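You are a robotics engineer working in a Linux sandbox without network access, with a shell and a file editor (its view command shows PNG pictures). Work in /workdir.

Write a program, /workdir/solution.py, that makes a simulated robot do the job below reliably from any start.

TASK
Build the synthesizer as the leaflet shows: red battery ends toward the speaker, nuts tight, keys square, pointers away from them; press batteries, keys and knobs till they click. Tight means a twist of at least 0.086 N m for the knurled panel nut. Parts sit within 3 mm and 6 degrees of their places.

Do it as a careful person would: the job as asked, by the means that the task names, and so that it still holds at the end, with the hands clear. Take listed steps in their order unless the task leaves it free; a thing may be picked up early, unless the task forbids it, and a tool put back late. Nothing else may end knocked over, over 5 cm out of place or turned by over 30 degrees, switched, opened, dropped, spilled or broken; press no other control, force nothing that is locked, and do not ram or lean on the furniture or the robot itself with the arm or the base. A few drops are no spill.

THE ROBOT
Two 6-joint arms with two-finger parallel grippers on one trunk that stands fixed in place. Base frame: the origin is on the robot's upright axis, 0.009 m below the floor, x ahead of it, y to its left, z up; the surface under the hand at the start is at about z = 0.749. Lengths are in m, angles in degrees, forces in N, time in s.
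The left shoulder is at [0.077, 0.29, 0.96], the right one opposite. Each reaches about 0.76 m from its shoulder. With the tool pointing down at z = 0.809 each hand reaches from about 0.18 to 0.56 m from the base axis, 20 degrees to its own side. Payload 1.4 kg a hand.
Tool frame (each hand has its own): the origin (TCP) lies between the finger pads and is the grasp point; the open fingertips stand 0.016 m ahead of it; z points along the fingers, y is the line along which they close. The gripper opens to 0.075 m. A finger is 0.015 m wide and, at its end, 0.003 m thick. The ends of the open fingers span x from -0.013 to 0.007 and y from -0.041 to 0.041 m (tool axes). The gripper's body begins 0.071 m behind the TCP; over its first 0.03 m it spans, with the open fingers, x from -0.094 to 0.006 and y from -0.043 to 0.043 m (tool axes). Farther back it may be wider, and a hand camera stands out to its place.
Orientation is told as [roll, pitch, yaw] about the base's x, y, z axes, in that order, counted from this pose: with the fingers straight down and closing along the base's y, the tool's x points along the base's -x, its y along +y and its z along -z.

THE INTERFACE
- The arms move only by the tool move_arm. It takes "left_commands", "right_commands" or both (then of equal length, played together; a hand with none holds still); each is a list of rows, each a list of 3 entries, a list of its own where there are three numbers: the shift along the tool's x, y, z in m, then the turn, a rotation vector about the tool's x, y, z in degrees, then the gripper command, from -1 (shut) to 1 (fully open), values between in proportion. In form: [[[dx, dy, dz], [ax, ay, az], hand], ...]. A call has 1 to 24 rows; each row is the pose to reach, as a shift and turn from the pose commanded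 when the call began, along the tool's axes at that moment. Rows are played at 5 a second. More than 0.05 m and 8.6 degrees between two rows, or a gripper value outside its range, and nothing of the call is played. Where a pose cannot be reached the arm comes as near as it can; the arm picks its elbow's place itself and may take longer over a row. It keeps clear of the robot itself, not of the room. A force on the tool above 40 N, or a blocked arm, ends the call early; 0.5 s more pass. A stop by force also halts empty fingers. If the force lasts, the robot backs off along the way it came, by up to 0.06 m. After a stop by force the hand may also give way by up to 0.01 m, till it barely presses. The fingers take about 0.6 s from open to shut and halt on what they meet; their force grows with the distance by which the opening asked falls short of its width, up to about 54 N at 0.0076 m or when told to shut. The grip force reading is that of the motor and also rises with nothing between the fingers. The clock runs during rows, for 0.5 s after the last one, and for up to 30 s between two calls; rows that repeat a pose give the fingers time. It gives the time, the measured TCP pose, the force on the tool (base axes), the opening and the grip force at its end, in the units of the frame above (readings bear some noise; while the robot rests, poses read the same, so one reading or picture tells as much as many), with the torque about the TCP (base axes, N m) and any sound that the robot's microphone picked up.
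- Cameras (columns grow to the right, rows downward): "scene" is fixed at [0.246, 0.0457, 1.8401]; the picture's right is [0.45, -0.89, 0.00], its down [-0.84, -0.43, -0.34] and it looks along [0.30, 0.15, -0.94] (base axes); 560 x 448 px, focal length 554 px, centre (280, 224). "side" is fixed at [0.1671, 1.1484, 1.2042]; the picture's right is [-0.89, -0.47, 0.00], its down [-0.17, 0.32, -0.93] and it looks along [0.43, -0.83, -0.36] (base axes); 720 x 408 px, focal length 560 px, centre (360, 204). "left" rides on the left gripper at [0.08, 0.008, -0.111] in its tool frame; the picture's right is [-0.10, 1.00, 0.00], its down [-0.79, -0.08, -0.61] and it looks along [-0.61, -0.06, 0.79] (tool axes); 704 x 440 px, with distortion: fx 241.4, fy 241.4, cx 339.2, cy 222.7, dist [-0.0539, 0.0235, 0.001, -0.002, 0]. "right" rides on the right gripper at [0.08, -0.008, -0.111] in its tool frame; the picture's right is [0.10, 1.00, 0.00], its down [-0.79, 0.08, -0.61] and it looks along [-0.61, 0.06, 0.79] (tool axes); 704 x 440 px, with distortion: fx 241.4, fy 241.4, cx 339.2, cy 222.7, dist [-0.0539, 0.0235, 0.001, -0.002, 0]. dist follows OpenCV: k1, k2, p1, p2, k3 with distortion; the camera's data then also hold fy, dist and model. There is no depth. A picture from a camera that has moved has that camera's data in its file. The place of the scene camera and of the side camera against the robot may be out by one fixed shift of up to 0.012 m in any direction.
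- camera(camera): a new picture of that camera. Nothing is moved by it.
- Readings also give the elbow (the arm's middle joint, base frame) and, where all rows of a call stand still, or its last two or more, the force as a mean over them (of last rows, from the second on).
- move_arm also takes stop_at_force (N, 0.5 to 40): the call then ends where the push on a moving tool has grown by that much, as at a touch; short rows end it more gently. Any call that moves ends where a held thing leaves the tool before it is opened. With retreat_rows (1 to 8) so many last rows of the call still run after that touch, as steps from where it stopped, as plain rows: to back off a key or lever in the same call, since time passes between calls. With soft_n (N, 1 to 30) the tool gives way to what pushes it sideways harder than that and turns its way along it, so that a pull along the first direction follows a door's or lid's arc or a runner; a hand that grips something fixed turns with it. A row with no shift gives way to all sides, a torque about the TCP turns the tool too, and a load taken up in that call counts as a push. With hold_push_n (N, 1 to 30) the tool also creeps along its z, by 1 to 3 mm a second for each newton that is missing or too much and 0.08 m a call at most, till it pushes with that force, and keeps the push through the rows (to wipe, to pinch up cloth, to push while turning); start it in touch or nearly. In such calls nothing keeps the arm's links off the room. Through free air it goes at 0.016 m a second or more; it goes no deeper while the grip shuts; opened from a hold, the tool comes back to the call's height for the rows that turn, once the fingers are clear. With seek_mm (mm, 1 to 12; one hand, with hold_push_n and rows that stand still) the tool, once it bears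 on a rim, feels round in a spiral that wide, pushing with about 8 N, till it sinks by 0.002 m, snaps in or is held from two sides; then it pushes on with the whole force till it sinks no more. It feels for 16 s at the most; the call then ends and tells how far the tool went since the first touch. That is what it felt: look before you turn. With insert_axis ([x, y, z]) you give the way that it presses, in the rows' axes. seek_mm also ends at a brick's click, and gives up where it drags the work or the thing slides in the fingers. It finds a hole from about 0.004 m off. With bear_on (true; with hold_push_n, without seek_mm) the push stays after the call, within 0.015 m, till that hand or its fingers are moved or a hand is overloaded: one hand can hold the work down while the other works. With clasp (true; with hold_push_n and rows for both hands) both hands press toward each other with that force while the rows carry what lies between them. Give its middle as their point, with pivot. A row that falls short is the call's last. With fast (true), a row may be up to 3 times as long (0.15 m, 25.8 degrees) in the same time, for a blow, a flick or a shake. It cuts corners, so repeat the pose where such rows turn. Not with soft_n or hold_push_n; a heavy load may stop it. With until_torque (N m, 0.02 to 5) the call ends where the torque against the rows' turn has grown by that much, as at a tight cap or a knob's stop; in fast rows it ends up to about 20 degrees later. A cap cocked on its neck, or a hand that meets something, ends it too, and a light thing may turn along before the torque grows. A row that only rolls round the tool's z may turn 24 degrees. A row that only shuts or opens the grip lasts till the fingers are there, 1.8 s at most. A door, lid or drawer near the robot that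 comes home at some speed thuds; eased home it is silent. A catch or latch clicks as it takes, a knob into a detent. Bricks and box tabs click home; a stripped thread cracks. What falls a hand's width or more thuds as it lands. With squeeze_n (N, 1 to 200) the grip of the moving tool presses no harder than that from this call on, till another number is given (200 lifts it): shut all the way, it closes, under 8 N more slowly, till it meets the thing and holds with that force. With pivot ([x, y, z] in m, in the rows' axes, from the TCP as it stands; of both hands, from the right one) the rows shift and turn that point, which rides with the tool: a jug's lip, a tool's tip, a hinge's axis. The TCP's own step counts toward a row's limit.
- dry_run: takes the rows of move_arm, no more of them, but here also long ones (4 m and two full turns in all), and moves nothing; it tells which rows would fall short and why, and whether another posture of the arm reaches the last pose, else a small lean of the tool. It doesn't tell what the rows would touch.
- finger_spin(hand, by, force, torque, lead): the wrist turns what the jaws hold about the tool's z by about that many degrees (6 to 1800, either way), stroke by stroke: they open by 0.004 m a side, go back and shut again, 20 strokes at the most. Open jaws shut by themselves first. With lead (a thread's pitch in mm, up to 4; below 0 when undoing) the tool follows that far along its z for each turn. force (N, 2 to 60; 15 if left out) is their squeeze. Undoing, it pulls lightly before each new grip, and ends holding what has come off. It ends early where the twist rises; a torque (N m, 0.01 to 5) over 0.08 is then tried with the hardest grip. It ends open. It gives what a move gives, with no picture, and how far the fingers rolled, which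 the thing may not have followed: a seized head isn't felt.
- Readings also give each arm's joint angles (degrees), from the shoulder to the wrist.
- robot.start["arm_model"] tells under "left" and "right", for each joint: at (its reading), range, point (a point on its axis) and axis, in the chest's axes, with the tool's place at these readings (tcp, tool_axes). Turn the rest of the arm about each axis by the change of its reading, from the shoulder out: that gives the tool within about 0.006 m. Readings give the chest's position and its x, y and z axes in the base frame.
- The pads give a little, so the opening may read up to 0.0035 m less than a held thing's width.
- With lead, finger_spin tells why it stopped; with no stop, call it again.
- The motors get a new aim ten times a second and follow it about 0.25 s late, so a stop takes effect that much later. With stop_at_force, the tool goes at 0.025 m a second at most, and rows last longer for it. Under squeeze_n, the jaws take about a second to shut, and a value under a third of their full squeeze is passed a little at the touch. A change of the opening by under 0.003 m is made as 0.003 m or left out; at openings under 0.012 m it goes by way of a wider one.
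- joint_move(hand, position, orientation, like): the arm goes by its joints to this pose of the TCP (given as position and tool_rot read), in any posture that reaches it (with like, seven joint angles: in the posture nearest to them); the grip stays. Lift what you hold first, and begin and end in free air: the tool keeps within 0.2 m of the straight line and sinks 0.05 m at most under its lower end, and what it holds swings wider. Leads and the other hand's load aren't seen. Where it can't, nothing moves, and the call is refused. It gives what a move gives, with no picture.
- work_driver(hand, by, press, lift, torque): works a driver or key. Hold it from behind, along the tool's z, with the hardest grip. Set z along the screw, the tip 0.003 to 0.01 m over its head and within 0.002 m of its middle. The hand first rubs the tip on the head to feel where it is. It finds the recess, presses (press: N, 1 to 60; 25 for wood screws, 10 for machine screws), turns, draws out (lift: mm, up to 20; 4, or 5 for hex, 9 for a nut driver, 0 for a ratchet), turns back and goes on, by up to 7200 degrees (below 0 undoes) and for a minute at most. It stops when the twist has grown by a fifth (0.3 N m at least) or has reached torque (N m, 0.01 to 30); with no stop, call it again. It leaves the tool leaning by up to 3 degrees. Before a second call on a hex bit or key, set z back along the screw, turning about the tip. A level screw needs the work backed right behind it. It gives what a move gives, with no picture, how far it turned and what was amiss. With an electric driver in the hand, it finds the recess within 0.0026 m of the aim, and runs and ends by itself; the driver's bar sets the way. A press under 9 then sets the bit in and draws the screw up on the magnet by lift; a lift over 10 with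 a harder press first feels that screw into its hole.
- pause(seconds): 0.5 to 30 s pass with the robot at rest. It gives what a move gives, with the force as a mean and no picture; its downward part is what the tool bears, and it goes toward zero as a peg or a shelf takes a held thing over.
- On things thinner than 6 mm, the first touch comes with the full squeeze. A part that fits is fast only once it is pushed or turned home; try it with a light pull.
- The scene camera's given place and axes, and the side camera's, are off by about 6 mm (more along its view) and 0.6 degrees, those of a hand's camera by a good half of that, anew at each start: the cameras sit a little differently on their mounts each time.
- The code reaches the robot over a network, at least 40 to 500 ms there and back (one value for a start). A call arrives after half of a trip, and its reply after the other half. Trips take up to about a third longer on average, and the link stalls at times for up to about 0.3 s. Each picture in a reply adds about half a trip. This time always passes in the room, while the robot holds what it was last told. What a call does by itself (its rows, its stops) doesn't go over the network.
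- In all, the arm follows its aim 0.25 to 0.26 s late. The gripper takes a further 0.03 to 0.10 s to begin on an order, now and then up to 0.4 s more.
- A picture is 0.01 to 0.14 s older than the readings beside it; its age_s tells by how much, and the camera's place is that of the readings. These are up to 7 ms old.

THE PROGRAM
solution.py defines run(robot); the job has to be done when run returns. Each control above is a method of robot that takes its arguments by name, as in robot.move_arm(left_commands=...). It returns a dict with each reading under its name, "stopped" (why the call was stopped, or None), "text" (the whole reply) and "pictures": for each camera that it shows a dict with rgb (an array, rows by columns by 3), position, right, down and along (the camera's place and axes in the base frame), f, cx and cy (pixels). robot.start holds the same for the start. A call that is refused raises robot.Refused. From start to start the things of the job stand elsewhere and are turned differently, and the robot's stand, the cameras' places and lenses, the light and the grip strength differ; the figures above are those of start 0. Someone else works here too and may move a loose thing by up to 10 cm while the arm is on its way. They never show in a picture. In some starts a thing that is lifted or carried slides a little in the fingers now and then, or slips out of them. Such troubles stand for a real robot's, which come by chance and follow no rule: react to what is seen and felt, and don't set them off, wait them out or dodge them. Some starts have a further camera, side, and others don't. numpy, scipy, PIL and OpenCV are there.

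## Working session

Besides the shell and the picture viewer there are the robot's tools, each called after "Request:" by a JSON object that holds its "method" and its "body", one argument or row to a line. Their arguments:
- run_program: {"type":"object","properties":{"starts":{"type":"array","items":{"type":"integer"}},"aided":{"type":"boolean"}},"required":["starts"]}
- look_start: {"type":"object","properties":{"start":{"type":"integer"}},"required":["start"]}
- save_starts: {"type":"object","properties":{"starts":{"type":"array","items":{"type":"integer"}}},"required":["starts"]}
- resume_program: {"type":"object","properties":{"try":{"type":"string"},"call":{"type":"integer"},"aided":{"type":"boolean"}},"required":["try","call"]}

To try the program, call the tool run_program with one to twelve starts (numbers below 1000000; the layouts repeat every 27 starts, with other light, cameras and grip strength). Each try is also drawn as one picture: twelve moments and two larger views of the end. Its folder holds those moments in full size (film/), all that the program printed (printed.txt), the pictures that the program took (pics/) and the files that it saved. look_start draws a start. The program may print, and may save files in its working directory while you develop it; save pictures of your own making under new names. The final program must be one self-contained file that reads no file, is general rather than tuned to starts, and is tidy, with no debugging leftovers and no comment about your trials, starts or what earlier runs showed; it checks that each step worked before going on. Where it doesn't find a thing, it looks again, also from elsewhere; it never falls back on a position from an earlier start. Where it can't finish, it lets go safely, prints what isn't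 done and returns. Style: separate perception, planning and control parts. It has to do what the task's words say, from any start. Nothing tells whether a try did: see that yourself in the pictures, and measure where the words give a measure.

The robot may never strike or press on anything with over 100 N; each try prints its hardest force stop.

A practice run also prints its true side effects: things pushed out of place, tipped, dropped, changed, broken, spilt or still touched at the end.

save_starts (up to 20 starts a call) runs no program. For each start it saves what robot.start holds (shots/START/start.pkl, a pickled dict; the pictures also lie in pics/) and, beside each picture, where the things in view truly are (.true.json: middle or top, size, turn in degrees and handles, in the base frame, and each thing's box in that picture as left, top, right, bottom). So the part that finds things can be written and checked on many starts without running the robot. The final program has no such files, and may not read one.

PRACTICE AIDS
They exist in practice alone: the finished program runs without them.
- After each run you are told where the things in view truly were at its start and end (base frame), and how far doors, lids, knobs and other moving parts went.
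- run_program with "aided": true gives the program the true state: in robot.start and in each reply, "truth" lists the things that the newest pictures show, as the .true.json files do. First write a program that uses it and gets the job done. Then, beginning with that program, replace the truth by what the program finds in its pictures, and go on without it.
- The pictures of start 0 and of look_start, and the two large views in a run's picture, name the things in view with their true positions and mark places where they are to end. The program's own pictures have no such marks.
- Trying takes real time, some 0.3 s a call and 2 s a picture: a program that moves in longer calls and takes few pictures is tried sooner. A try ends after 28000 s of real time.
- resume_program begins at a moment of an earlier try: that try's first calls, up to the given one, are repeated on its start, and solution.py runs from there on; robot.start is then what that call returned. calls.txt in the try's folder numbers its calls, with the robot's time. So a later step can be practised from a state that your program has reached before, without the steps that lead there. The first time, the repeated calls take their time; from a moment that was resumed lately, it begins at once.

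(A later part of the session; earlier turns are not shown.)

```bash
cd /workdir && cat parts/e_find.py
```

```text
# =============================================================================
# Perception 3: finding things whose place is not known
# =============================================================================

SEARCHED = np.array([[140, -540], [880, 880]])
ON_FLOOR = ((3, 3, 0.4), (0.3, 0.3, 12))
PROPPED = ((3, 3, 3), (10, 10, 12))
AROUND = 9 * np.array([[0, 0, 1], [1, 0, 1], [-1, 0, 1], [0, 1, 1], [0, -1, 1]])
RESTS = {"board": (14, doubt((10, 10, 7), (7, 5, 3))), "panel": (14, doubt((10, 10, 7), (6, 2, 3)))}

# How a kind stands out from above: weights of log red, green and blue, length, width, height.
Look = namedtuple("Look", "tint length width height")
DARK = (-0.33, -0.33, -0.33)
LOOKS = {
    "tray": [Look((-1, 0, 0.3), 264, 250, 8)],
    "plinth": [Look((0, -0.6, -0.4), 262, 82, 14)],
    "board": [Look((-1, 1, 0), 252, 58, 20)],
    "panel": [Look(DARK, 252, 60, 20)],
    "speaker": [Look(DARK, 33, 33, 22)],
    "battery": [Look((-1, 1, 0), 38, 15, 12)],
    "red knob": [Look((1, -1, 0), 20, 20, 12)],
    "yellow knob": [Look((0.3, 0.7, -1), 20, 20, 12)],
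    "green knob": [Look((-0.7, 1, -0.3), 20, 20, 12)],
    "blue knob": [Look((-0.7, -0.3, 1), 20, 20, 12)],
    "key": [Look((-0.3, 0, 1.3), 20, 20, 14)],
    "nut": [Look(DARK, 6, 6, 21), Look(DARK, 6, 6, 13), Look((-2, 0, 2), 16, 16, 10), Look(DARK, 16, 16, 12),
            Look((0, 0, 1), 16, 16, 16)]}


def slopes_from_above(views, tint, height, cell):
    """The direction in which a tint grows sharply, on a level grid, averaged over views; and the grid's corner."""
    eyes = np.array([camera[:2, 3] for _, camera in views])
    low, high = np.maximum(eyes.min(0) - 430, SEARCHED[0]), np.minimum(eyes.max(0) + 430, SEARCHED[1])
    x, y = np.meshgrid(*(np.arange(a + 1.5 * cell, b, 4 * cell) for a, b in zip(low, high)), indexing="ij")
    total, count = 0, 0.05
    for picture, camera in views:
        points = carry(inv(camera), np.dstack([x, y, np.full(x.shape, height)]))
        weight = cv2.erode(picture.shows(points) * ((camera[Z, 3] - height) / norm(points, axis=2)) ** 4,
                           cv2.getStructuringElement(cv2.MORPH_CROSS, (3, 3)))
        weight, pixels = (cv2.resize(a.astype(np.float32), None, fx=4, fy=4) for a in (weight, picture.project(points)))
        value = cv2.GaussianBlur(picture.sample(pixels, picture.log_blur(1.0) @ np.float32(tint)), (0, 0), 0.8)
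        along_x, along_y = np.gradient(value)
        total = total + np.array([along_x, along_y]) * (weight / (cv2.magnitude(along_x, along_y) + 0.05))
        count = count + weight
    return total / count, low


def candidates(views, look, table, most):
    """The places on the table that stand out with this look on all four sides, as (merit, pose), best first."""
    cell = 4 if look.length > 100 else 1.5
    slopes, corner = slopes_from_above(views, look.tint, table[Z, 3] + look.height, cell)
    rows, columns = slopes.shape[1:]
    half = np.array([look.length, look.width]) / 2 / cell
    border = int(norm(half)) + 2
    slopes = np.pad(slopes, ((0, 0), (border, border), (border, border)))
    best, best_yaw = np.zeros((2, rows, columns), np.float32)
    for yaw in [0] if look.length == look.width else range(-90, 90, 3 if look.length > 100 else 15):
        sides = []
        for quarter in range(4):
            out, along = turn(Z, yaw + 90 * quarter)[:2, :2].T.astype(np.float32)
            inward = cv2.dilate(-out[X] * slopes[X] - out[Y] * slopes[Y], np.ones((3, 3) if half[0] > 3 else (1, 1)))
            marks = np.linspace(-0.85, 0.85, 7) if look.length > 100 else np.linspace(-0.4, 0.4, 3)
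            offsets = np.rint(border + out * half[quarter % 2] + np.outer(marks, along) * half[1 - quarter % 2])
            sides.append(sum(inward[i:i + rows, j:j + columns] for i, j in offsets.astype(int)) / len(marks))
        merit = np.sqrt(np.sqrt(np.prod(np.maximum(sides, 0.02), 0)))
        best_yaw[merit > best] = yaw
        best = np.maximum(best, merit)
    peaks = np.argwhere((best >= cv2.dilate(best, np.ones((13, 13)))) & (best > 0.08))
    peaks = sorted(map(tuple, peaks), key=lambda peak: -best[peak])[:most]
    return [(best[peak], table @ shift(*corner + np.multiply(peak, cell)) @ turn(Z, best_yaw[peak])) for peak in peaks]


def clearness(view, points):
    """Grows with the share of the points that a view shows, and with their nearness."""
    points = carry(inv(view.camera), points)
    return (view.picture.shows(points) / np.sqrt(norm(points, axis=1))).mean()


def nearest_views(views, point):
    """The three nearest of the views that show a point with its surroundings."""
    views = [view for view in views if view.picture.shows(carry(inv(view.camera), point + AROUND)).all()]
    return sorted(views, key=lambda view: norm(view.camera[:3, 3] - point))[:3]


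def resting_ways(kind):
    """The ways in which a small part may rest: orientation, deviations, and how much less likely it is."""
    headings, halves = turn(Z, np.arange(0, 360, 45)), turn(Z, np.arange(0, 180, 30))
    upright = turn(Z, [0, 30, 60] if kind == "key" else [0])
    if kind == "battery":
        ways = [(combine(turn(Z, [0, 180]), shift(6)), PROPPED, 0)]
    elif kind == "speaker":
        ways = [(upright, ON_FLOOR, 0), (upright, PROPPED, 0.03), (combine(headings, turn(Y, 45)), PROPPED, 0.03),
                (combine(headings, turn(Y, 90)), ON_FLOOR, 0.1), (combine(turn(Y, 180)), ON_FLOOR, 0.15)]
    else:
        ways = [(upright, ON_FLOOR, 0), (combine(headings if kind == "nut" else halves, turn(Y, 90)), ON_FLOOR, 0.04),
                (combine(headings, turn(Y, 35), turn(Z, [0, 45] if kind == "key" else 0)), PROPPED, 0.06)]
        ways += [(combine(turn(Y, 180)), ON_FLOOR, 0.1)] * (kind == "nut")
    return [(rest, deviations, handicap) for rests, deviations, handicap in ways for rest in rests]


Sighting = namedtuple("Sighting", "score place spread")


class Finder:
    """Tries shapes at the candidate places and keeps what fits the pictures best."""
    LEAST, SURE = 0.33, 0.45

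    def __init__(self, scene):
        self.scene = scene
        self.mistaken = []

    def long_thing(self, body, shots, rise=0):
        """Finds a tray, the plinth, the board or the panel, even before the arms' errors are known."""
        scene = self.scene
        body.parent = None
        views = [scene.recall(shot) for shot in shots]
        groups = [[index] for index in range(len(shots))]
        groups += [[index for index, shot in enumerate(shots) if shot.side == side] for side in SHOULDERS]
        height, spread = RESTS.get(body.kind, (0, doubt((12, 12, 0), (0, 0, 3))))
        rivals = [tray.pose[:3, 3] for tray in scene.trays if tray.parent and body.kind == "tray"]
        trials = []
        for group in filter(None, groups):
            found = candidates([views[index] for index in group], LOOKS[body.kind][0], shift(z=rise) @ scene.table.pose, 4)
            for merit, place in found:
                marks = carry(place @ shift(z=height), body.shape.centres)
                nearest = sorted(group, key=lambda index: -clearness(views[index], marks))[:3]
                trials += [(merit, shots[index], inv(scene.table.pose) @ place) for index in nearest
                           if all(norm(place[:3, 3] - rival) > 200 for rival in rivals)]
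        best = (0.5, None, None)
        for count, (_, shot, place) in enumerate(sorted(trials, key=lambda trial: -trial[0])):
            if count >= 8 and best[0] > 0.66:
                break
            scene.recall(shot)
            for local in combine(place, shift(z=height), turn(Z, [0, 90, -90] if body.kind == "tray" else [0, 180])):
                if body.kind != "tray" or local[X, X] > 0.7:
                    fit = scene.measure(shot, body.put(scene.table, local, spread))
                    best = max(best, (fit.score - 0.6 * max(0.45 - fit.share, 0), shot, local), key=lambda trial: trial[0])
        body.parent = None
        if best[1]:
            scene.recall(best[1])
            scene.track(best[1], body.put(scene.table, best[2], spread))
        return bool(best[1])

    def examine(self, part, shape, views, place, spread):
        """Fits one guess to each of the views in turn."""
        scores, slack = [], doubt(0.8, 0.2)
        for picture, camera in views:
            expected, others = inv(camera) @ place, self.scene.placed(camera, part)
            fit = locate(picture, shape, others, expected, spread + slack)
            scores.append(fit.score * min(fit.share / 0.5, 1) * min(likeness(picture, shape, fit.view, others) + 0.3, 1))
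            if part.kind == "nut":
                ends = fit.view @ turn(X, [0, 180])
                scores[-1] += 0.3 * sum(self.bore([View(picture, np.eye(4))], end, part) for end in ends)
            if np.mean(scores) < 0.15:
                break
            if fit.score > 0.25:
                gain = spread @ inv(np.eye(6) + fit.information @ (spread + slack))
                place = moved(place, gain @ (fit.information @ twist_between(expected, fit.view) + fit.pull))
                spread = spread - gain @ fit.information @ spread
        return Sighting(sum(scores) / max(len(views), 1), place, (spread + spread.T) / 2)

    def identify(self, part, views, spot):
        """How well a small part fits near a spot, resting in the likeliest way."""
        views = nearest_views(views, spot[:3, 3])
        shape = Shape(part.shape.solids[:1]) if part.kind == "knob" else part.shape
        floors = self.scene.floor(spot[:3, 3] + 1.7 * AROUND, part)
        uneven = np.ptp(floors) > 2
        best = Sighting(0, spot, None)
        for rest, deviations, handicap in resting_ways(part.kind):
            if deviations is PROPPED and not uneven and part.shape.radius < 15:
                continue
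            for floor in (floors.min(), floors.max()) if uneven and deviations is ON_FLOOR else [floors.min()]:
                place = spot @ rest
                place[Z, 3] = floor - carry(rest, shape.points)[:, Z].min()
                trial = self.examine(part, shape, views, place, doubt(*deviations, place))
                sunk = 6 - self.scene.gaps(trial.place[None, :3, 3], 6, part)[0]
                best = max(best, trial._replace(score=trial.score - handicap - 0.1 * sunk), key=lambda sighting: sighting.score)
        return best._replace(place=self.oriented(part, views, best.place))

    def oriented(self, part, views, place):
        """Settles what the outline leaves open: which end is red or has the bore, and where the pointer is."""
        if part.kind == "battery":
            end_for_end = place @ shift(-12.7) @ turn(Z, 180)
            if self.redness(views, end_for_end) > self.redness(views, place) + 0.15:
                place = end_for_end
            return aligned(shift(*place[:3, 3]) @ turn(Z, heading(place[:3, X])), place[:3, X] * [1, 1, 0], place[:3, X])
        if part.kind in ("key", "knob"):
            likely = 0.3 * UP + 0.03 * part.pose[:3, Z]
            place = max(place, place @ turn(X, 180), key=lambda end: (
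                likely @ end[:3, Z] - self.bore(views, end, part) + (part.kind == "knob") * self.stripe(views, end, part).max()))
        if part.kind == "knob":
            place = place @ turn(Z, 5 * self.stripe(views, place, part).argmax())
            place = self.examine(part, part.shape, views, place, doubt(0.3, (0.3, 0.3, 6))).place
        return place

    @staticmethod
    def redness(views, place):
        """How red the front end of a battery at this place shows."""
        ends = [(picture, carry(inv(camera) @ place, [[15, 0, 2], [18, 0, 2], [21, 0, 2]])) for picture, camera in views]
        colours = [picture.sample(picture.project(end)[None])[0] * picture.shows(end)[:, None] for picture, end in ends]
        return sum(np.log((red + 25) / (green + 25)).mean() for red, green, _ in map(np.transpose, colours)) / max(len(views), 1)

    @staticmethod
    def circles(views, place, radii, height):
        """For each view of a part's top face: how squarely it is seen, and its colours along circles."""
        points = np.multiply.outer(radii, turn(Z, np.arange(0, 360, 5))[:, :3, Y]) + height * UP
        for picture, camera in views:
            facing = unit(carry(inv(place), camera[:3, 3])[0] - height * UP)[Z]
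            if facing > 0.2:
                yield (facing - 0.2) / 0.75, picture.sample(picture.project(carry(inv(camera) @ place, points)))

    def bore(self, views, end, part):
        """Above zero if the middle of this end of a part is dark, below zero if it is plain."""
        radii, top = (1.4, 4.3 if part.kind == "nut" else 6), part.shape.points[:, Z].max()
        gain, heights = (3, top + np.linspace(-2.2, 2.2, 5)) if part.kind == "key" else (1, [top])
        return max(sum(weight * np.clip(gain * np.diff(np.log(np.median(colours.max(2), axis=1) + 10))[0] - 0.3, -0.3, 0.6)
                       for weight, colours in self.circles(views, end, radii, height)) for height in heights)

    def stripe(self, views, end, knob):
        """For each direction on this end of a knob: above zero if it shows the pointer."""
        channel, sign = int(knob.name == "red knob"), -1 if knob.name == "yellow knob" else 1
        rings = [(weight, sign * np.log(colours[..., channel] + 20).mean(0))
                 for weight, colours in self.circles(views, end, (3.5, 5, 6.5), 8.1)]
        return sum((weight * (ring - np.median(ring) - 0.5) for weight, ring in rings), np.zeros(72))

    def sightings(self, part, views, count, near, rise):
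        """Tries a small part at the spots that look most like it, lying that high above the table."""
        scene, found = self.scene, []
        spots = sum((candidates(views, look, shift(z=rise) @ scene.table.pose, 100) for look in LOOKS[part.name]), [])
        if near is not None:
            spots.append((0.6, shift(*near[:2], rise) @ scene.table.pose))
        if not spots:
            return found
        centres = np.array([spot[:3, 3] for _, spot in spots])
        heights = np.max([scene.floor(centres + offset) for offset in AROUND], 0) - centres[:, Z]
        merits = np.array([merit for merit, _ in spots]) - 0.3 * (abs(heights) > TRAY_HEIGHT + 2)
        merits[scene.occupied(centres, 10)] = 0
        if near is not None:
            merits -= np.minimum(norm((centres - near)[:, :2], axis=1) / 600, 0.2)
        merits -= 0.12 * np.minimum(sum(norm((centres - wrong)[:, :2], axis=1) < 12 for wrong in self.mistaken), 2)
        while len(found) < count + 8 and merits.max() > 0.15:
            best = merits.argmax()
            sighting = self.identify(part, views, spots[best][1])
            found.append(sighting._replace(score=sighting.score + 0.4 * (merits[best] - 0.55)))
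            merits[norm(centres - centres[best], axis=1) < (8 if sighting.score > self.SURE else 4)] = 0
            if len(found) > count + len(LOOKS[part.name]) and sum(each.score > self.SURE for each in found) >= count:
                break
        return found

    def confirm(self, part, views, guess):
        """How well a part fits where it is expected; that counts for more than a fit elsewhere."""
        views = nearest_views(views, guess[:3, 3])
        score, place, spread = self.examine(part, part.shape, views, guess, doubt(1.5, (3, 3, 6), guess))
        return Sighting(1.2 * score, self.oriented(part, views, place) if part.kind in ("knob", "battery") else place, spread)

    def neighbours(self, part, views):
        """Brings up to date where the small parts around a part lie."""
        scene = self.scene
        for other in scene.known(part):
            was, gap = other.local, part.shape.distance(carry(inv(part.pose), other.pose[:3, 3]), 50)[0]
            if other.kind not in LONG_KINDS and other.parent is scene.table and gap < 50:
                score, place, _ = self.confirm(other, views, other.pose)
                if score > self.SURE:
                    other.local = inv(scene.table.pose) @ place
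                elif nearest_views(views, place[:3, 3]) and not self.small_parts([other], views):
                    other.put(scene.table, was, doubt(*ON_FLOOR, was))

    def small_parts(self, parts, views, guesses=()):
        """Finds parts that are all alike; guesses are poses at which the first of them is expected."""
        scene, part, missing = self.scene, parts[0], list(parts)
        near = part.pose[:3, 3] if part.parent else None
        for each in parts:
            each.parent = None
        found = self.sightings(part, views, len(parts), near, 0)
        found += [self.confirm(part, views, guess) for guess in guesses]
        if sum(sighting.score > self.SURE for sighting in found) < len(parts):
            top = scene.layers()[0]
            rise = top.shape.solids[0].points[:, Z].max() + top.local[Z, 3] - 4
            # The bare stems there look much like nuts.
            found += [sighting._replace(score=sighting.score - 0.2 * (part.kind == "nut"))
                      for sighting in self.sightings(part, views, 1, near, rise)]
        for score, place, spread in sorted(found, key=lambda sighting: -sighting.score):
            if missing and score > self.LEAST and not scene.occupied(place[:3, 3], 13):
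                spread = spread + doubt((2, 2, 0.3), (0.3, 0.3, 3), place)
                missing.pop(0).put(scene.table, inv(scene.table.pose) @ place, spread)
        return not missing
```

```bash
cd /workdir && cat parts/d_scene.py parts/g_control.py
```

```text
def read_tool(reply, side):
    """The tool's pose as the motors read it."""
    rotation = Rotation.from_euler("xyz", reply[side + "_tool_rot"], degrees=True).as_matrix()
    return pose(rotation, np.multiply(reply[side + "_position"], 1000)) @ FINGERS_DOWN


Shot = namedtuple("Shot", "side picture joints opening")
View = namedtuple("View", "picture camera")
FAINTLY_SEEN, CLEARLY_SEEN = 0.28, 0.42


class Scene:
    """All that is known about the arms, their cameras and the things on the table."""
    TABLE_HEIGHT = 743

    def __init__(self, start):
        self.belief = belief = Belief()
        self.arms = {side: ArmModel(belief, side) for side in SHOULDERS}
        self.mounts, self.cameras, self.fingers = {}, {}, {}
        self.table = Body(belief, "table").put(None, shift(z=self.TABLE_HEIGHT), doubt((0, 0, 10), 0))
        self.trays = [Body(belief, side + " tray", tray_shape(side)) for side in SHOULDERS]
        self.plinth = Body(belief, "plinth", plinth_shape())
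        self.batteries = [Body(belief, "battery", battery_shape()) for _ in HOLDERS]
        self.speaker = Body(belief, "speaker", speaker_shape())
        self.board = Body(belief, "circuit board", board_shape())
        self.panel = Body(belief, "front panel", panel_shape())
        self.nuts = [Body(belief, "nut", nut_shape()) for _ in STUDS]
        self.knobs = [Body(belief, colour + " knob", knob_shape(colour)) for colour in KNOB_PLACES]
        self.keys = [Body(belief, "key", key_shape()) for _ in KEY_PLACES]
        self.parts = [self.plinth, *self.batteries, self.speaker, self.board, self.panel,
                      *self.nuts, *self.knobs, *self.keys]
        self.readings = start
        self.catch_up()
        for side, arm in self.arms.items():
            self.mounts[side] = inv(read_tool(start, side)) @ Picture(start["pictures"][side]).reported
            self.cameras[side] = Body(belief, "camera").put(arm, self.mounts[side], doubt((2, 2, 4), 0.25))
            self.fingers[side] = Body(belief, "fingers").put(arm, np.eye(4), doubt(0.3, 0.1))

    def catch_up(self):
        """Sets the arms' models to the latest readings."""
        for side, arm in self.arms.items():
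            arm.read(solve_joints(side, read_tool(self.readings, side)), 1000 * self.readings[side + "_opening"])

    def shot(self, side, data):
        picture = Picture(data)
        joints = solve_joints(side, picture.reported @ inv(self.mounts[side]))
        return Shot(side, picture, joints, self.arms[side].opening)

    def recall(self, shot):
        """Sets the arm's model to the moment of a shot; gives the picture with the camera's pose."""
        self.arms[shot.side].read(shot.joints, shot.opening)
        return View(shot.picture, self.cameras[shot.side].pose)

    def mask_gripper(self, shot):
        shot.picture.covered[:] = 0
        shot.picture.cover(finger_shape(round(shot.opening)), inv(self.cameras[shot.side].local))

    def known(self, without=None):
        """The things whose place is known, save one and what it carries."""
        return [body for body in self.trays + self.parts if body.parent and without not in (body, body.parent)]

    def layers(self):
        """The plinth and the long parts on it, topmost first."""
        return [body for body in (self.panel, self.board) if body.parent is self.plinth] + [self.plinth]

    def floor(self, points, without=None):
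        """The height of the table, or of the long things on it, at each point."""
        points = np.c_[points[:, :2], np.full(len(points), self.table.pose[Z, 3])]
        above = points.mean(0) + 1e5 * UP
        placed = [(body.shape, shift(*-above) @ body.pose) for body in self.known(without) if body.kind in LONG_KINDS]
        depth, _ = trace(placed, points - above)
        return points[:, Z] + 1e5 * (1 - np.minimum(depth, 1))

    def gaps(self, points, most, without=None):
        """How far each point lies from the nearest known thing, up to most."""
        result = np.minimum(points[:, Z] - self.table.pose[Z, 3], most)
        for body in self.known(without):
            near = np.flatnonzero(in_bounds(points, carry(body.pose, body.shape.points), most))
            result[near] = np.minimum(result[near], body.shape.distance(carry(inv(body.pose), points[near]), most))
        return result

    def occupied(self, points, radius):
        """Whether a known small part lies that near to each point, or just under it."""
        middles = [body.pose[:3, 3] for body in self.known() if body.kind not in LONG_KINDS]
        offsets = np.reshape(middles, (-1, 3)) - points[..., None, :]
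        return ((norm(offsets[..., :2], axis=-1) < radius) & (abs(offsets[..., Z]) < 22)).any(-1)

    def placed(self, camera, without):
        """The shapes around, with their views in a camera."""
        return [(body.shape, inv(camera) @ body.pose) for body in self.known() if body is not without]

    def measure(self, shot, body):
        """Fits a body to a shot; a fit far from what was expected scores less."""
        camera = self.cameras[shot.side]
        expected, _, spread = self.belief.expect(camera, body)
        fit = locate(shot.picture, body.shape, self.placed(camera.pose, body), expected, spread)
        return fit._replace(score=fit.score and fit.score / (1 + (self.belief.surprise(camera, body, fit) / 7) ** 4))

    def track(self, shot, body, least=CLEARLY_SEEN, share=0.0, leeway=None):
        """Corrects all estimates by a body's edges in a shot; gives the fit, or None if it isn't seen there.

        The leeway is how far the body may have moved; that is granted only where it fits clearly better.
        """
        fit = self.measure(shot, body)
        if leeway is not None:
            movable = self.plinth if body in self.layers() else body
            movable.loosen(leeway)
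            elsewhere = self.measure(shot, body)
            if elsewhere.score > max(fit.score + 0.1, CLEARLY_SEEN) and elsewhere.share > max(0.7 * fit.share, share, 0.15):
                fit = elsewhere
            else:
                movable.loosen(-leeway)
        if fit.score < least or fit.share < share:
            return None
        self.belief.fuse(self.cameras[shot.side], body, fit)
        return fit

    def track_fingers(self, shot):
        """Finds how the camera sits on its hand from the fingers' outline."""
        self.fingers[shot.side].shape = finger_shape(shot.opening)
        return self.track(shot, self.fingers[shot.side], 0.6)
# =============================================================================
# Control: moving one arm
# =============================================================================

class Setback(Exception):
    """A step has not worked; the job looks again and tries anew."""


class Displaced(Setback):
    """The plinth has been moved."""


class Lost(Exception):
    """The job can't go on."""


class Arm:
    """The joints are soft and stick, so fine moves carry a small, fading shake that works them loose."""
    FRICTION = np.array([0.3, 0.75, -0.55, 0.35, 0.45, 0.35])
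    STIFFNESS = np.array([80, 80, 80, 10, 10, 5])
    TRAVEL_HEIGHT = 95
    STRETCHED_ELBOW = 62

    def __init__(self, robot, scene, side, team):
        self.robot, self.scene, self.side, self.team = robot, scene, side, team
        self.model = scene.arms[side]
        self.aim, self.aim_known = self.model.reading, False
        self.droop = np.array([0, 0, -0.2, 0.1, -0.05, 0])
        self.opening = 75
        self.load = None
        self.snapped = False

    def tool_at(self, joints):
        return joint_frames(self.side, joints)[-1]

    def order(self, control, **arguments):
        try:
            reply = self.scene.readings = control(**arguments)
        except self.robot.Refused as refusal:
            raise Setback(str(refusal)) from refusal
        self.scene.catch_up()
        self.snapped |= any(sound in str(reply.get("heard")) for sound in ("snap", "click"))
        if reply["stopped"]:
            for arm in self.team.values():
                arm.aim, arm.aim_known = arm.model.reading, False
            raise Setback(reply["stopped"])

    def play(self, path, **options):
        """Plays joint angles, one set to a row."""
        for first in range(0, len(path), 24):
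            batch, start = path[first:first + 24], self.tool_at(self.aim)
            twists = [twist_between(start, self.tool_at(joints)) for joints in batch]
            rows = [[(t[:3] / 1000).tolist(), np.degrees(t[3:]).tolist(), self.opening / 37.5 - 1] for t in twists]
            self.order(self.robot.move_arm, **{self.side + "_commands": rows}, **options)
            self.aim = batch[-1]

    def steps(self, waypoints, mm=40, degrees=7):
        """The way from the present aim through the waypoints, cut into rows."""
        path = []
        for start, end in zip([self.aim, *waypoints], waypoints):
            tools = [self.tool_at(joints) for joints in np.linspace(start, end, 5)]
            twists = np.array([twist_between(a, b) for a, b in zip(tools, tools[1:])])
            count = 4 * max(norm(twists[:, :3], axis=1).max() / mm, np.degrees(norm(twists[:, 3:], axis=1)).max() / degrees)
            path += list(np.linspace(start, end, int(np.ceil(count - 1e-3)) + 1)[1:])
        return path

    def raised(self, joints, mm):
        """Joint angles for the tool that much higher; at full stretch the shoulder lifts it."""
        higher = solve_joints(self.side, shift(z=mm) @ self.tool_at(joints))
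        if ((higher > JOINT_LOW - 1) & (higher < JOINT_HIGH + 1)).all():
            return higher
        reach = norm((self.tool_at(joints)[:3, 3] - SHOULDERS[self.side])[:2])
        return joints - np.eye(6)[1] * np.degrees(mm / reach)

    def aloft(self, joints):
        """The same posture, raised till hand and load pass over everything."""
        points = hand_points(75)[0]
        if self.load:
            points = np.vstack([points, carry(self.load.local, self.load.shape.points)])
        lowest = carry(self.model.askew @ self.tool_at(joints + self.model.errors[0]), points)[:, Z].min()
        return self.raised(joints, max(self.scene.table.pose[Z, 3] + self.TRAVEL_HEIGHT - lowest, 0))

    def jump(self, joints):
        """A move in free air that needs no knowledge of the present aim."""
        tool = self.tool_at(joints)
        angles = Rotation.from_matrix((tool @ FINGERS_DOWN)[:3, :3]).as_euler("xyz", degrees=True)
        self.order(self.robot.joint_move, hand=self.side, position=(tool[:3, 3] / 1000).tolist(),
                   orientation=angles.tolist())
        self.aim, self.aim_known = joints, True

    def travel(self, joints):
        """Up, across and down."""
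        if not self.aim_known:
            self.play(self.steps([self.raised(self.aloft(self.aim), 20)]))
            self.jump(self.aim)
        across = np.linspace(self.aim, joints, 2 + int(abs(joints - self.aim).max() / 25))
        self.play(self.steps([self.aloft(between) for between in across] + [joints]) + [joints])
        fell_short = "short by" in self.scene.readings["text"]
        self.aim_known = abs(self.aim - self.model.reading).max() < 4 and not fell_short
        if fell_short:
            with contextlib.suppress(Setback):
                self.jump(joints)

    def hover(self, tool, height=HOVER):
        self.travel(self.raised(self.joints_for(tool), height))

    def lift(self, mm):
        self.play(self.steps([self.raised(self.aim, mm)], 12))

    def joints_for(self, tool):
        joints = self.model.reading_for(tool)
        if not np.isfinite(joints).all():
            raise Setback("out of reach")
        return joints + self.droop

    def shaken(self, path, strength=2.5):
        sizes = np.r_[np.full(len(path), strength), np.linspace(3, 0.8, 12), 0]
        rows = path + (path or [self.aim])[-1:] * 13
        return list(rows + np.outer(sizes * (-1) ** np.arange(len(rows), 0, -1), self.FRICTION))

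    def ease(self, tool, mm=8):
        """A slow, shaken move; gives by how much the tool has missed its aim."""
        self.play(self.shaken(self.steps([self.joints_for(tool)], mm, 2)))
        if any(words in self.scene.readings["text"] for words in ("leant on", "robot's body")):
            self.aim_known = False
            raise Setback("something is in the arm's way")
        return self.model.pose[:3, 3] - tool[:3, 3]

    def settle(self, tool, within=0.6):
        """Brings the tool to a pose in free air, and learns how far the joints droop there."""
        for _ in range(3):
            miss = self.ease(tool)
            self.droop += 0.25 * (self.aim - self.model.reading - self.droop)
            if norm(miss) < within:
                break

    def reach(self, tool):
        """Brings the tool to a pose close to things, making up for what it misses by; gives the last miss.

        A stretched arm ends each move some mm off by chance, shaken or not, so it is only nudged till it is there.
        """
        bias, misses = np.zeros(3), [self.ease(tool)]
        for slack in np.linspace(1, 1.8, 14):
            miss, heights = misses[-1], np.array(misses)[-3:, Z]
            arrived = norm(miss[:2]) < 1.3 * slack and abs(miss[Z] + 0.4) < 1.6 * slack
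            if arrived or len(misses) > 2 and heights.min() > 1 and np.ptp(heights) < 0.8:
                break
            bias = (bias - 0.5 * miss.clip(-4, 4)).clip(-7, 7)
            if self.aim[2] < self.STRETCHED_ELBOW:
                self.play([self.joints_for(shift(*bias) @ tool)])
            else:
                self.ease(shift(*bias) @ tool)
            misses.append(self.model.pose[:3, 3] - tool[:3, 3])
        return misses[-1]

    def open_to(self, opening):
        self.opening, self.load = opening, None
        self.play([self.aim] * 2)

    def grip(self, squeeze):
        """Shuts the jaws and gives their opening. A part that shifts as they close may stop the call."""
        self.opening, joints = 0, self.aim
        try:
            self.play([joints] * 2, squeeze_n=squeeze)
        except Setback:
            self.play([joints] * 4, squeeze_n=squeeze)
        return self.model.opening

    def yielding(self, force):
        """How far the joints give way while the fingertips push with this force."""
        frames = joint_frames(self.side, self.model.reading)
        tip = carry(frames[-1], [0, 0, FINGERTIP])[0]
        return np.degrees(np.r_[force, np.cross(tip, force)] @ joint_twists(frames) / 1000 / self.STIFFNESS)

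    def press(self, forces):
        """Pushes down harder and harder till something snaps home, and eases off again."""
        touching = self.model.reading + self.droop
        for force in forces:
            if not self.snapped:
                self.play(self.steps([touching + self.yielding(-force * UP)], 6, 3))
        self.play(self.steps([touching], 12, 4))

    def rub(self, tool, inner, outer):
        """Rubs the load around a pose in a widening spiral, bearing down lightly."""
        bearing = self.yielding(-2.5 * UP)
        offsets = turn(Z, np.arange(24) * 30)[:, :3, X] * np.linspace(inner, outer, 24)[:, None]
        path = [self.joints_for(shift(*offset) @ tool) + bearing for offset in offsets]
        self.play(self.shaken(path)[:23] + path[-1:])

    def pull(self, start, end):
        """Draws the fingertips from one pose to another while they bear down, leading them till they are there."""
        bearing, way, begun = self.yielding(-3 * UP), (end - start)[:3, 3], self.model.pose
        self.play(self.steps([self.joints_for(start) + bearing], 6, 2))
        for lead in range(-8, 25, 4):
            self.play(self.shaken(self.steps([self.joints_for(shift(*lead * unit(way)) @ end) + bearing], 3, 2), 1))
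            if (self.model.pose - begun)[:3, 3] @ unit(way) > norm(way) - 3:
                break
        self.play(self.steps([self.model.reading + self.droop], 12, 4))

    def wind(self, path):
        """Turns what the jaws hold along a path, leading the joints by their friction; tells whether it resisted."""
        try:
            self.play(list(path + 0.8 * abs(self.FRICTION) * np.tanh(np.gradient(path, axis=0) / 0.15))[1:], until_torque=0.11)
        except Setback:
            return True
        return False

    def wrench(self, joints, twist):
        """Turns on clockwise in small steps; tells whether the wrist came to bear this twist, friction aside."""
        self.play([joints] * 2, squeeze_n=200)
        for _ in range(10):
            self.play([self.aim + 0.7 * np.eye(6)[5]] * 2)
            if np.radians((self.aim - self.model.reading - self.FRICTION)[5]) * self.STIFFNESS[5] > twist:
                return True
        return False
```

```bash
cd /workdir && cat dev/e7.py dev/job.py dev/verdict.py tools/ed.py tools/tri.sh tools/ctx.sh tools/lf.sh; ls runs
```

```text
_ST=int(os.getcwd().split('start')[-1].split('_')[0]) if 'start' in os.getcwd() else 1
_rng=np.random.default_rng(_ST); _did=set()
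def _fit7(self,part,move,_f=Hands.fit):
    if _ST%3==0 and part.name in('battery','circuit board','nut','green knob','key') and part.name not in _did:
        _did.add(part.name); d=_rng.uniform(15,70); a=_rng.uniform(0,360); y=_rng.uniform(-8,8); p=self.scene.plinth; old=p.pose
        p.local=p.local@turn(Z,a)@shift(d)@turn(Z,y-a); move=move._replace(goal=p.pose@inv(old)@move.goal); log(f'!! INJECT plinth {d:.0f} {a:.0f} {y:.0f}')
    return _f(self,part,move)
Hands.fit=_fit7
def _build7(self,_f=Assembly.build):
    _f(self)
    if _ST%3!=1: return
    log('!! EXPERIMENT'); p=self.scene.knobs[2]; seat=p.local.copy(); mv=self.planner.next_move(p,p.pose[None]); H=self.hands
    def z(arm): self.lookout.shoot(arm); log('!! Z',[(t['name'][:5],t['centre'],t['yaw']) for t in _TR[0] if 'green' in t['name'] or 'front' in t['name']])
    arm=H.approach(p,mv); T=p.pose@mv.grasp.grips; z(arm); arm.reach(T); arm.grip(200); arm.ease(p.pose@turn(Z,10)@mv.grasp.grips); arm.open_to(30); arm.lift(35); z(arm)
    self.bring_plinth(60); self.lookout.inspect(p,seat); mv=self.planner.next_move(p,p.pose[None])
    try: H.pick(p,mv); z(arm); H.fit(p,mv._replace(goal=self.scene.plinth.pose@seat))
    except Setback: H.recover()
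    z(arm)
Assembly.build=_build7
_job_run=_final_run
def _ypr(T): return Rotation.from_matrix(T[:3,:3]).as_euler('ZYX',True).round(1)
def _true(b):
    c=[t for t in _TR[0] or [] if b.name in t['name']]
    if not c or not b.parent: return ''
    t=min(c,key=lambda t:norm(tpose(t)[:3,3]-b.pose[:3,3])); return f"[true d {(b.pose[:3,3]-tpose(t)[:3,3]).round(1)} yaw {wrapped(heading(b.pose[:,0])-t['yaw']):.1f} tilt {t['tilt']}]"
_TR=[None]; _SPY=[None]; _A=[None]
def _body(b): return f"{b.name} in {getattr(b.parent,'name',getattr(b.parent,'side',None))} {b.local[:3,3].round(1)} {_ypr(b.local)}"
def _fmt(a):
    if isinstance(a,Body): return a.name
    if isinstance(a,Move): return f"Move({a.cost:.1f} {a.side} w{a.grasp.width:.0f} t{180-lean(a.grasp.grips):.0f} x{a.grasp.grips[0,3]:.0f} {'final' if a.final else 'relay'} to {a.goal[:3,3].round()} {heading(a.goal[:,0]):.0f})"
    if isinstance(a,(bool,np.bool_,int,str)): return str(a)
    if isinstance(a,float): return f'{a:.1f}'
    if isinstance(a,np.ndarray) and a.ndim==1: return str(a.round(1))
    return ''
def _wrap(cls,name,pre=False,post=None):
    f=getattr(cls,name)
    def g(self,*a,**k):
        if pre: log(f'> {name}',*map(_fmt,a),f"#{_SPY[0].n} t{_SPY[0].last['time']:.0f}")
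        try: r=f(self,*a,**k)
        except (Setback,Lost) as e:
            if not hasattr(e,'seen'): e.seen=1; log('!!',name,type(e).__name__,e,f'#{_SPY[0].n}')
            raise
        if post: log(f'   {name}',_fmt(r),post(self,*a))
        return r
    setattr(cls,name,g)
def _after_survey(self): return ''.join(f'\n      {_body(b)} {_true(b)}' for b in self.scene.trays+self.scene.parts)
for _n in ('bring_plinth','install'): _wrap(Assembly,_n,True)
_wrap(Assembly,'plan')
def sits(kind,miss,proud,_f=sits):
    r=_f(kind,miss,proud); import sys; p=sys._getframe(1).f_locals['part']; log(f'   sits {r} {rel(np.eye(4),miss).round(1)} {_true(p)}'); return r
_wrap(Assembly,'amiss',True)
for _n in ('pick','lay','drag','fit','push_home','tighten','recover'): _wrap(Hands,_n,True,(lambda *a:'') if _n in('fit','push_home') else None)
_wrap(Hands,'see_load',post=lambda s,arm,shot:rel(np.eye(4),arm.load.local@s.taken_from.grasp.grips).round(1))
_wrap(Lookout,'survey',True,_after_survey)
_wrap(Lookout,'inspect',True,lambda s,p,*a:_body(p)+_true(p))
_wrap(Finder,'long_thing',post=lambda s,b,*a:_body(b))
def _rub(self,tool,a,b,_f=Arm.rub):
    _f(self,tool,a,b); log('   rub',(self.model.pose-tool)[:3,3].round(1))
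Arm.rub=_rub
_wrap(Arm,'grip',post=lambda *a:'')
_wrap(Arm,'press',post=lambda s,f:f'snapped {s.snapped}')
_wrap(Arm,'wrench',post=lambda s,*a:f"lag {(s.aim-s.model.reading)[5]:.1f} T {s.scene.readings[s.side+'_ft_torque']}")
def _ease(self,tool,mm=8,_f=Arm.ease):
    r=_f(self,tool,mm)
    import sys; L=sys._getframe(1).f_locals
    if mm<8 or norm(r)>2: log('   ease',mm,r.round(1),f"o{L['offset']}" if 'offset' in L else '')
    return r
Arm.ease=_ease
_CAP=4300
def _track(self,shot,body,*a,_f=Scene.track,**k):
    r=_f(self,shot,body,*a,**k); import sys
    if body.kind!='fingers' and sys._getframe(1).f_code.co_name not in('views','follow','long_thing'):
        f=r or self.measure(shot,body); log(f"     see #{_SPY[0].n} {body.kind} {'' if r else 'NO '}{f.score:.2f}/{f.share:.2f}")
    return r
Scene.track=_track
def _sight(self,part,views,count,near,rise,_f=Finder.sightings):
    r=_f(self,part,views,count,near,rise); log('     sight',part.name,round(rise),*[f'{s.score:.2f}@{s.place[0,3]:.0f},{s.place[1,3]:.0f},t{lean(s.place):.0f}' for s in sorted(r,key=lambda s:-s.score)[:count+1]]); return r
Finder.sightings=_sight
def _init(self,robot,_f=Assembly.__init__): _A[0]=self; _f(self,robot)
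Assembly.__init__=_init
_SF=[]
def _shot(s,side,d,_f=Scene.shot):
    if not _SF: _SF.append(open('states.pkl','wb'))
    names={id(b):i for i,b in enumerate(s.belief.members)}
    pickle.dump((_SPY[0].n,[s.belief.covariance]+[(names.get(id(b.parent)),b.local) if hasattr(b,'local') else (b.errors,b.reading,b.opening) for b in s.belief.members]),_SF[0]); _SF[0].flush()
    return _f(s,side,d)
Scene.shot=_shot
def _install(self,part,seat,*a,_f=Assembly.install):
    try: _f(self,part,seat,*a)
    except Lost:
        if part.kind not in('nut','knob','key'): raise
        log('!! SKIPPED',part.name); print('SKIPPED',part.name); self.to_do.remove(part); part.parent=part.parent or self.scene.table
Assembly.install=_install; Assembly.ATTEMPTS=8
def main(robot):
    _SPY[0]=robot; cam=robot.camera
    def camera(**k):
        if robot.last['time']>_CAP: raise KeyError('TIME')
        r=cam(**k); _TR[0]=r.get('truth'); return r
    robot.camera=camera
    _job_run(robot); log('LEFT',len(_A[0].to_do))
def _verdict():
    seen={}
    for t in _TL[-4:]:
        P=[x for x in t or [] if 'panel' in x['name'] and 'nut' not in x['name']]
        for x in t if P else []:
            p=carry(inv(tpose(P[0])),np.multiply(x['centre'],1000))[0]; k='K' if 'knob' in x['name'] else 'k' if 'key' in x['name'] else 'n' if 'nut' in x['name'] else ''
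            if abs(p[0])<130 and abs(p[1])<30 and p[2]>0 and k: seen[(k,round(p[0]/20))]=(wrapped(x['yaw']-P[0]['yaw'],{'K':360,'k':90,'n':1}[k]),p[2])
    return ' '.join(f'{k[0]}{v[0]:+.0f}/{v[1]:.0f}' for k,v in sorted(seen.items()))
_TL=[]
def _shoot(self,arm,_f=Lookout.shoot):
    r=_f(self,arm); _TL.append(_TR[0]); return r
Lookout.shoot=_shoot
def _amiss(self,*a,_f=Assembly.amiss):
    r=_f(self,*a); log('VERDICT',_verdict()); return r
Assembly.amiss=_amiss
def ed(f,*pairs):
    p=f'/workdir/parts/{f}.py' if '/' not in f else f'/workdir/{f}.py'; s=open(p).read()
    for a,b in zip(pairs[::2],pairs[1::2]):
        if isinstance(a,tuple): i=s.index(a[0]); j=s.index(a[1],i+1) if a[1] else len(s); s=s[:i]+b+s[j:]
        else:
            assert s.count(a)==1,(s.count(a),a); s=s.replace(a,b)
    open(p,'w').write(s)
#!/bin/bash
cd /workdir; for d in runs/$1*; do echo "== ${d#runs/} $(tail -1 $d/log.txt | cut -d' ' -f5-)"; grep -a '^!!\|^> survey\|^> push_home\|^Trace' $d/log.txt | tail -n +2 | sed 's/ Setback//; s/stopped in row.*the held thing left.*measured one/DROP/; s/ t[0-9]*$//; s/^!! //; s/^> //' | cut -c1-110 | tr '\n' ';'; echo; done
#!/bin/bash
# ctx.sh RUN [before] [after] [width]: the steps around each setback or repeated survey
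/workdir/tools/lg.sh $1 'install' 3000 9000 | sed -E 's/#[0-9]+ (panel|board|plinth) 0\...\/[01]\...; //g; s/ move_arm [0-9.]*//g; s/(grip 1[456]\.. ; ){3,}/grips; /g' | grep -a -B${2:-2} -A${3:-1} '^!!\|^> survey' | cut -c1-${4:-330}
#!/bin/bash
# lf.sh RUN FROM NLINES WIDTH : like lg.sh without sightings and settles
/workdir/tools/lg.sh $1 "$2" 2000 9000 | sed -E 's/#[0-9]+ (panel|board|plinth|nut|knob|key|battery|speaker) 0\...\/[01]\...; //g; s/#[0-9]+ (board|plinth) NO [^;]*; //g; s/e8 [^;]*; //g; s/(see_load [^;]*; )+(see_load [^;]*; )/\2/g; s/see_load/L/g; s/(grip 1[456]\.. ; ){3,}/grips; /g; s/ move_arm [0-9.]*//g; s/the torque grew[^;]*;[^;]*;/TORQUE;/g; s/(sits True [^;]*; )sits (True|False)[^;]*;/\1\2;/g; s/ to \[[0-9. -]*\] -90\)/)/; s/ #([0-9]+) t[0-9]+;/ #\1;/; s/\["(left|right) hand out of reach[^]]*\]/OOR/g' | grep -av '^> install' | head -${3:-60} | cut -c1-${4:-400}
025_start44
025_start50
025_start51
025_start52
025_start53
025_start55
025_start63
026_start107
026_start44
026_start53
026_start71
026_start75
026_start76
026_start80
026_start82
026_start90
026_start98
027_start108
027_start109
027_start110
027_start111
027_start112
027_start113
027_start114
027_start115
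027_start116
027_start117
```

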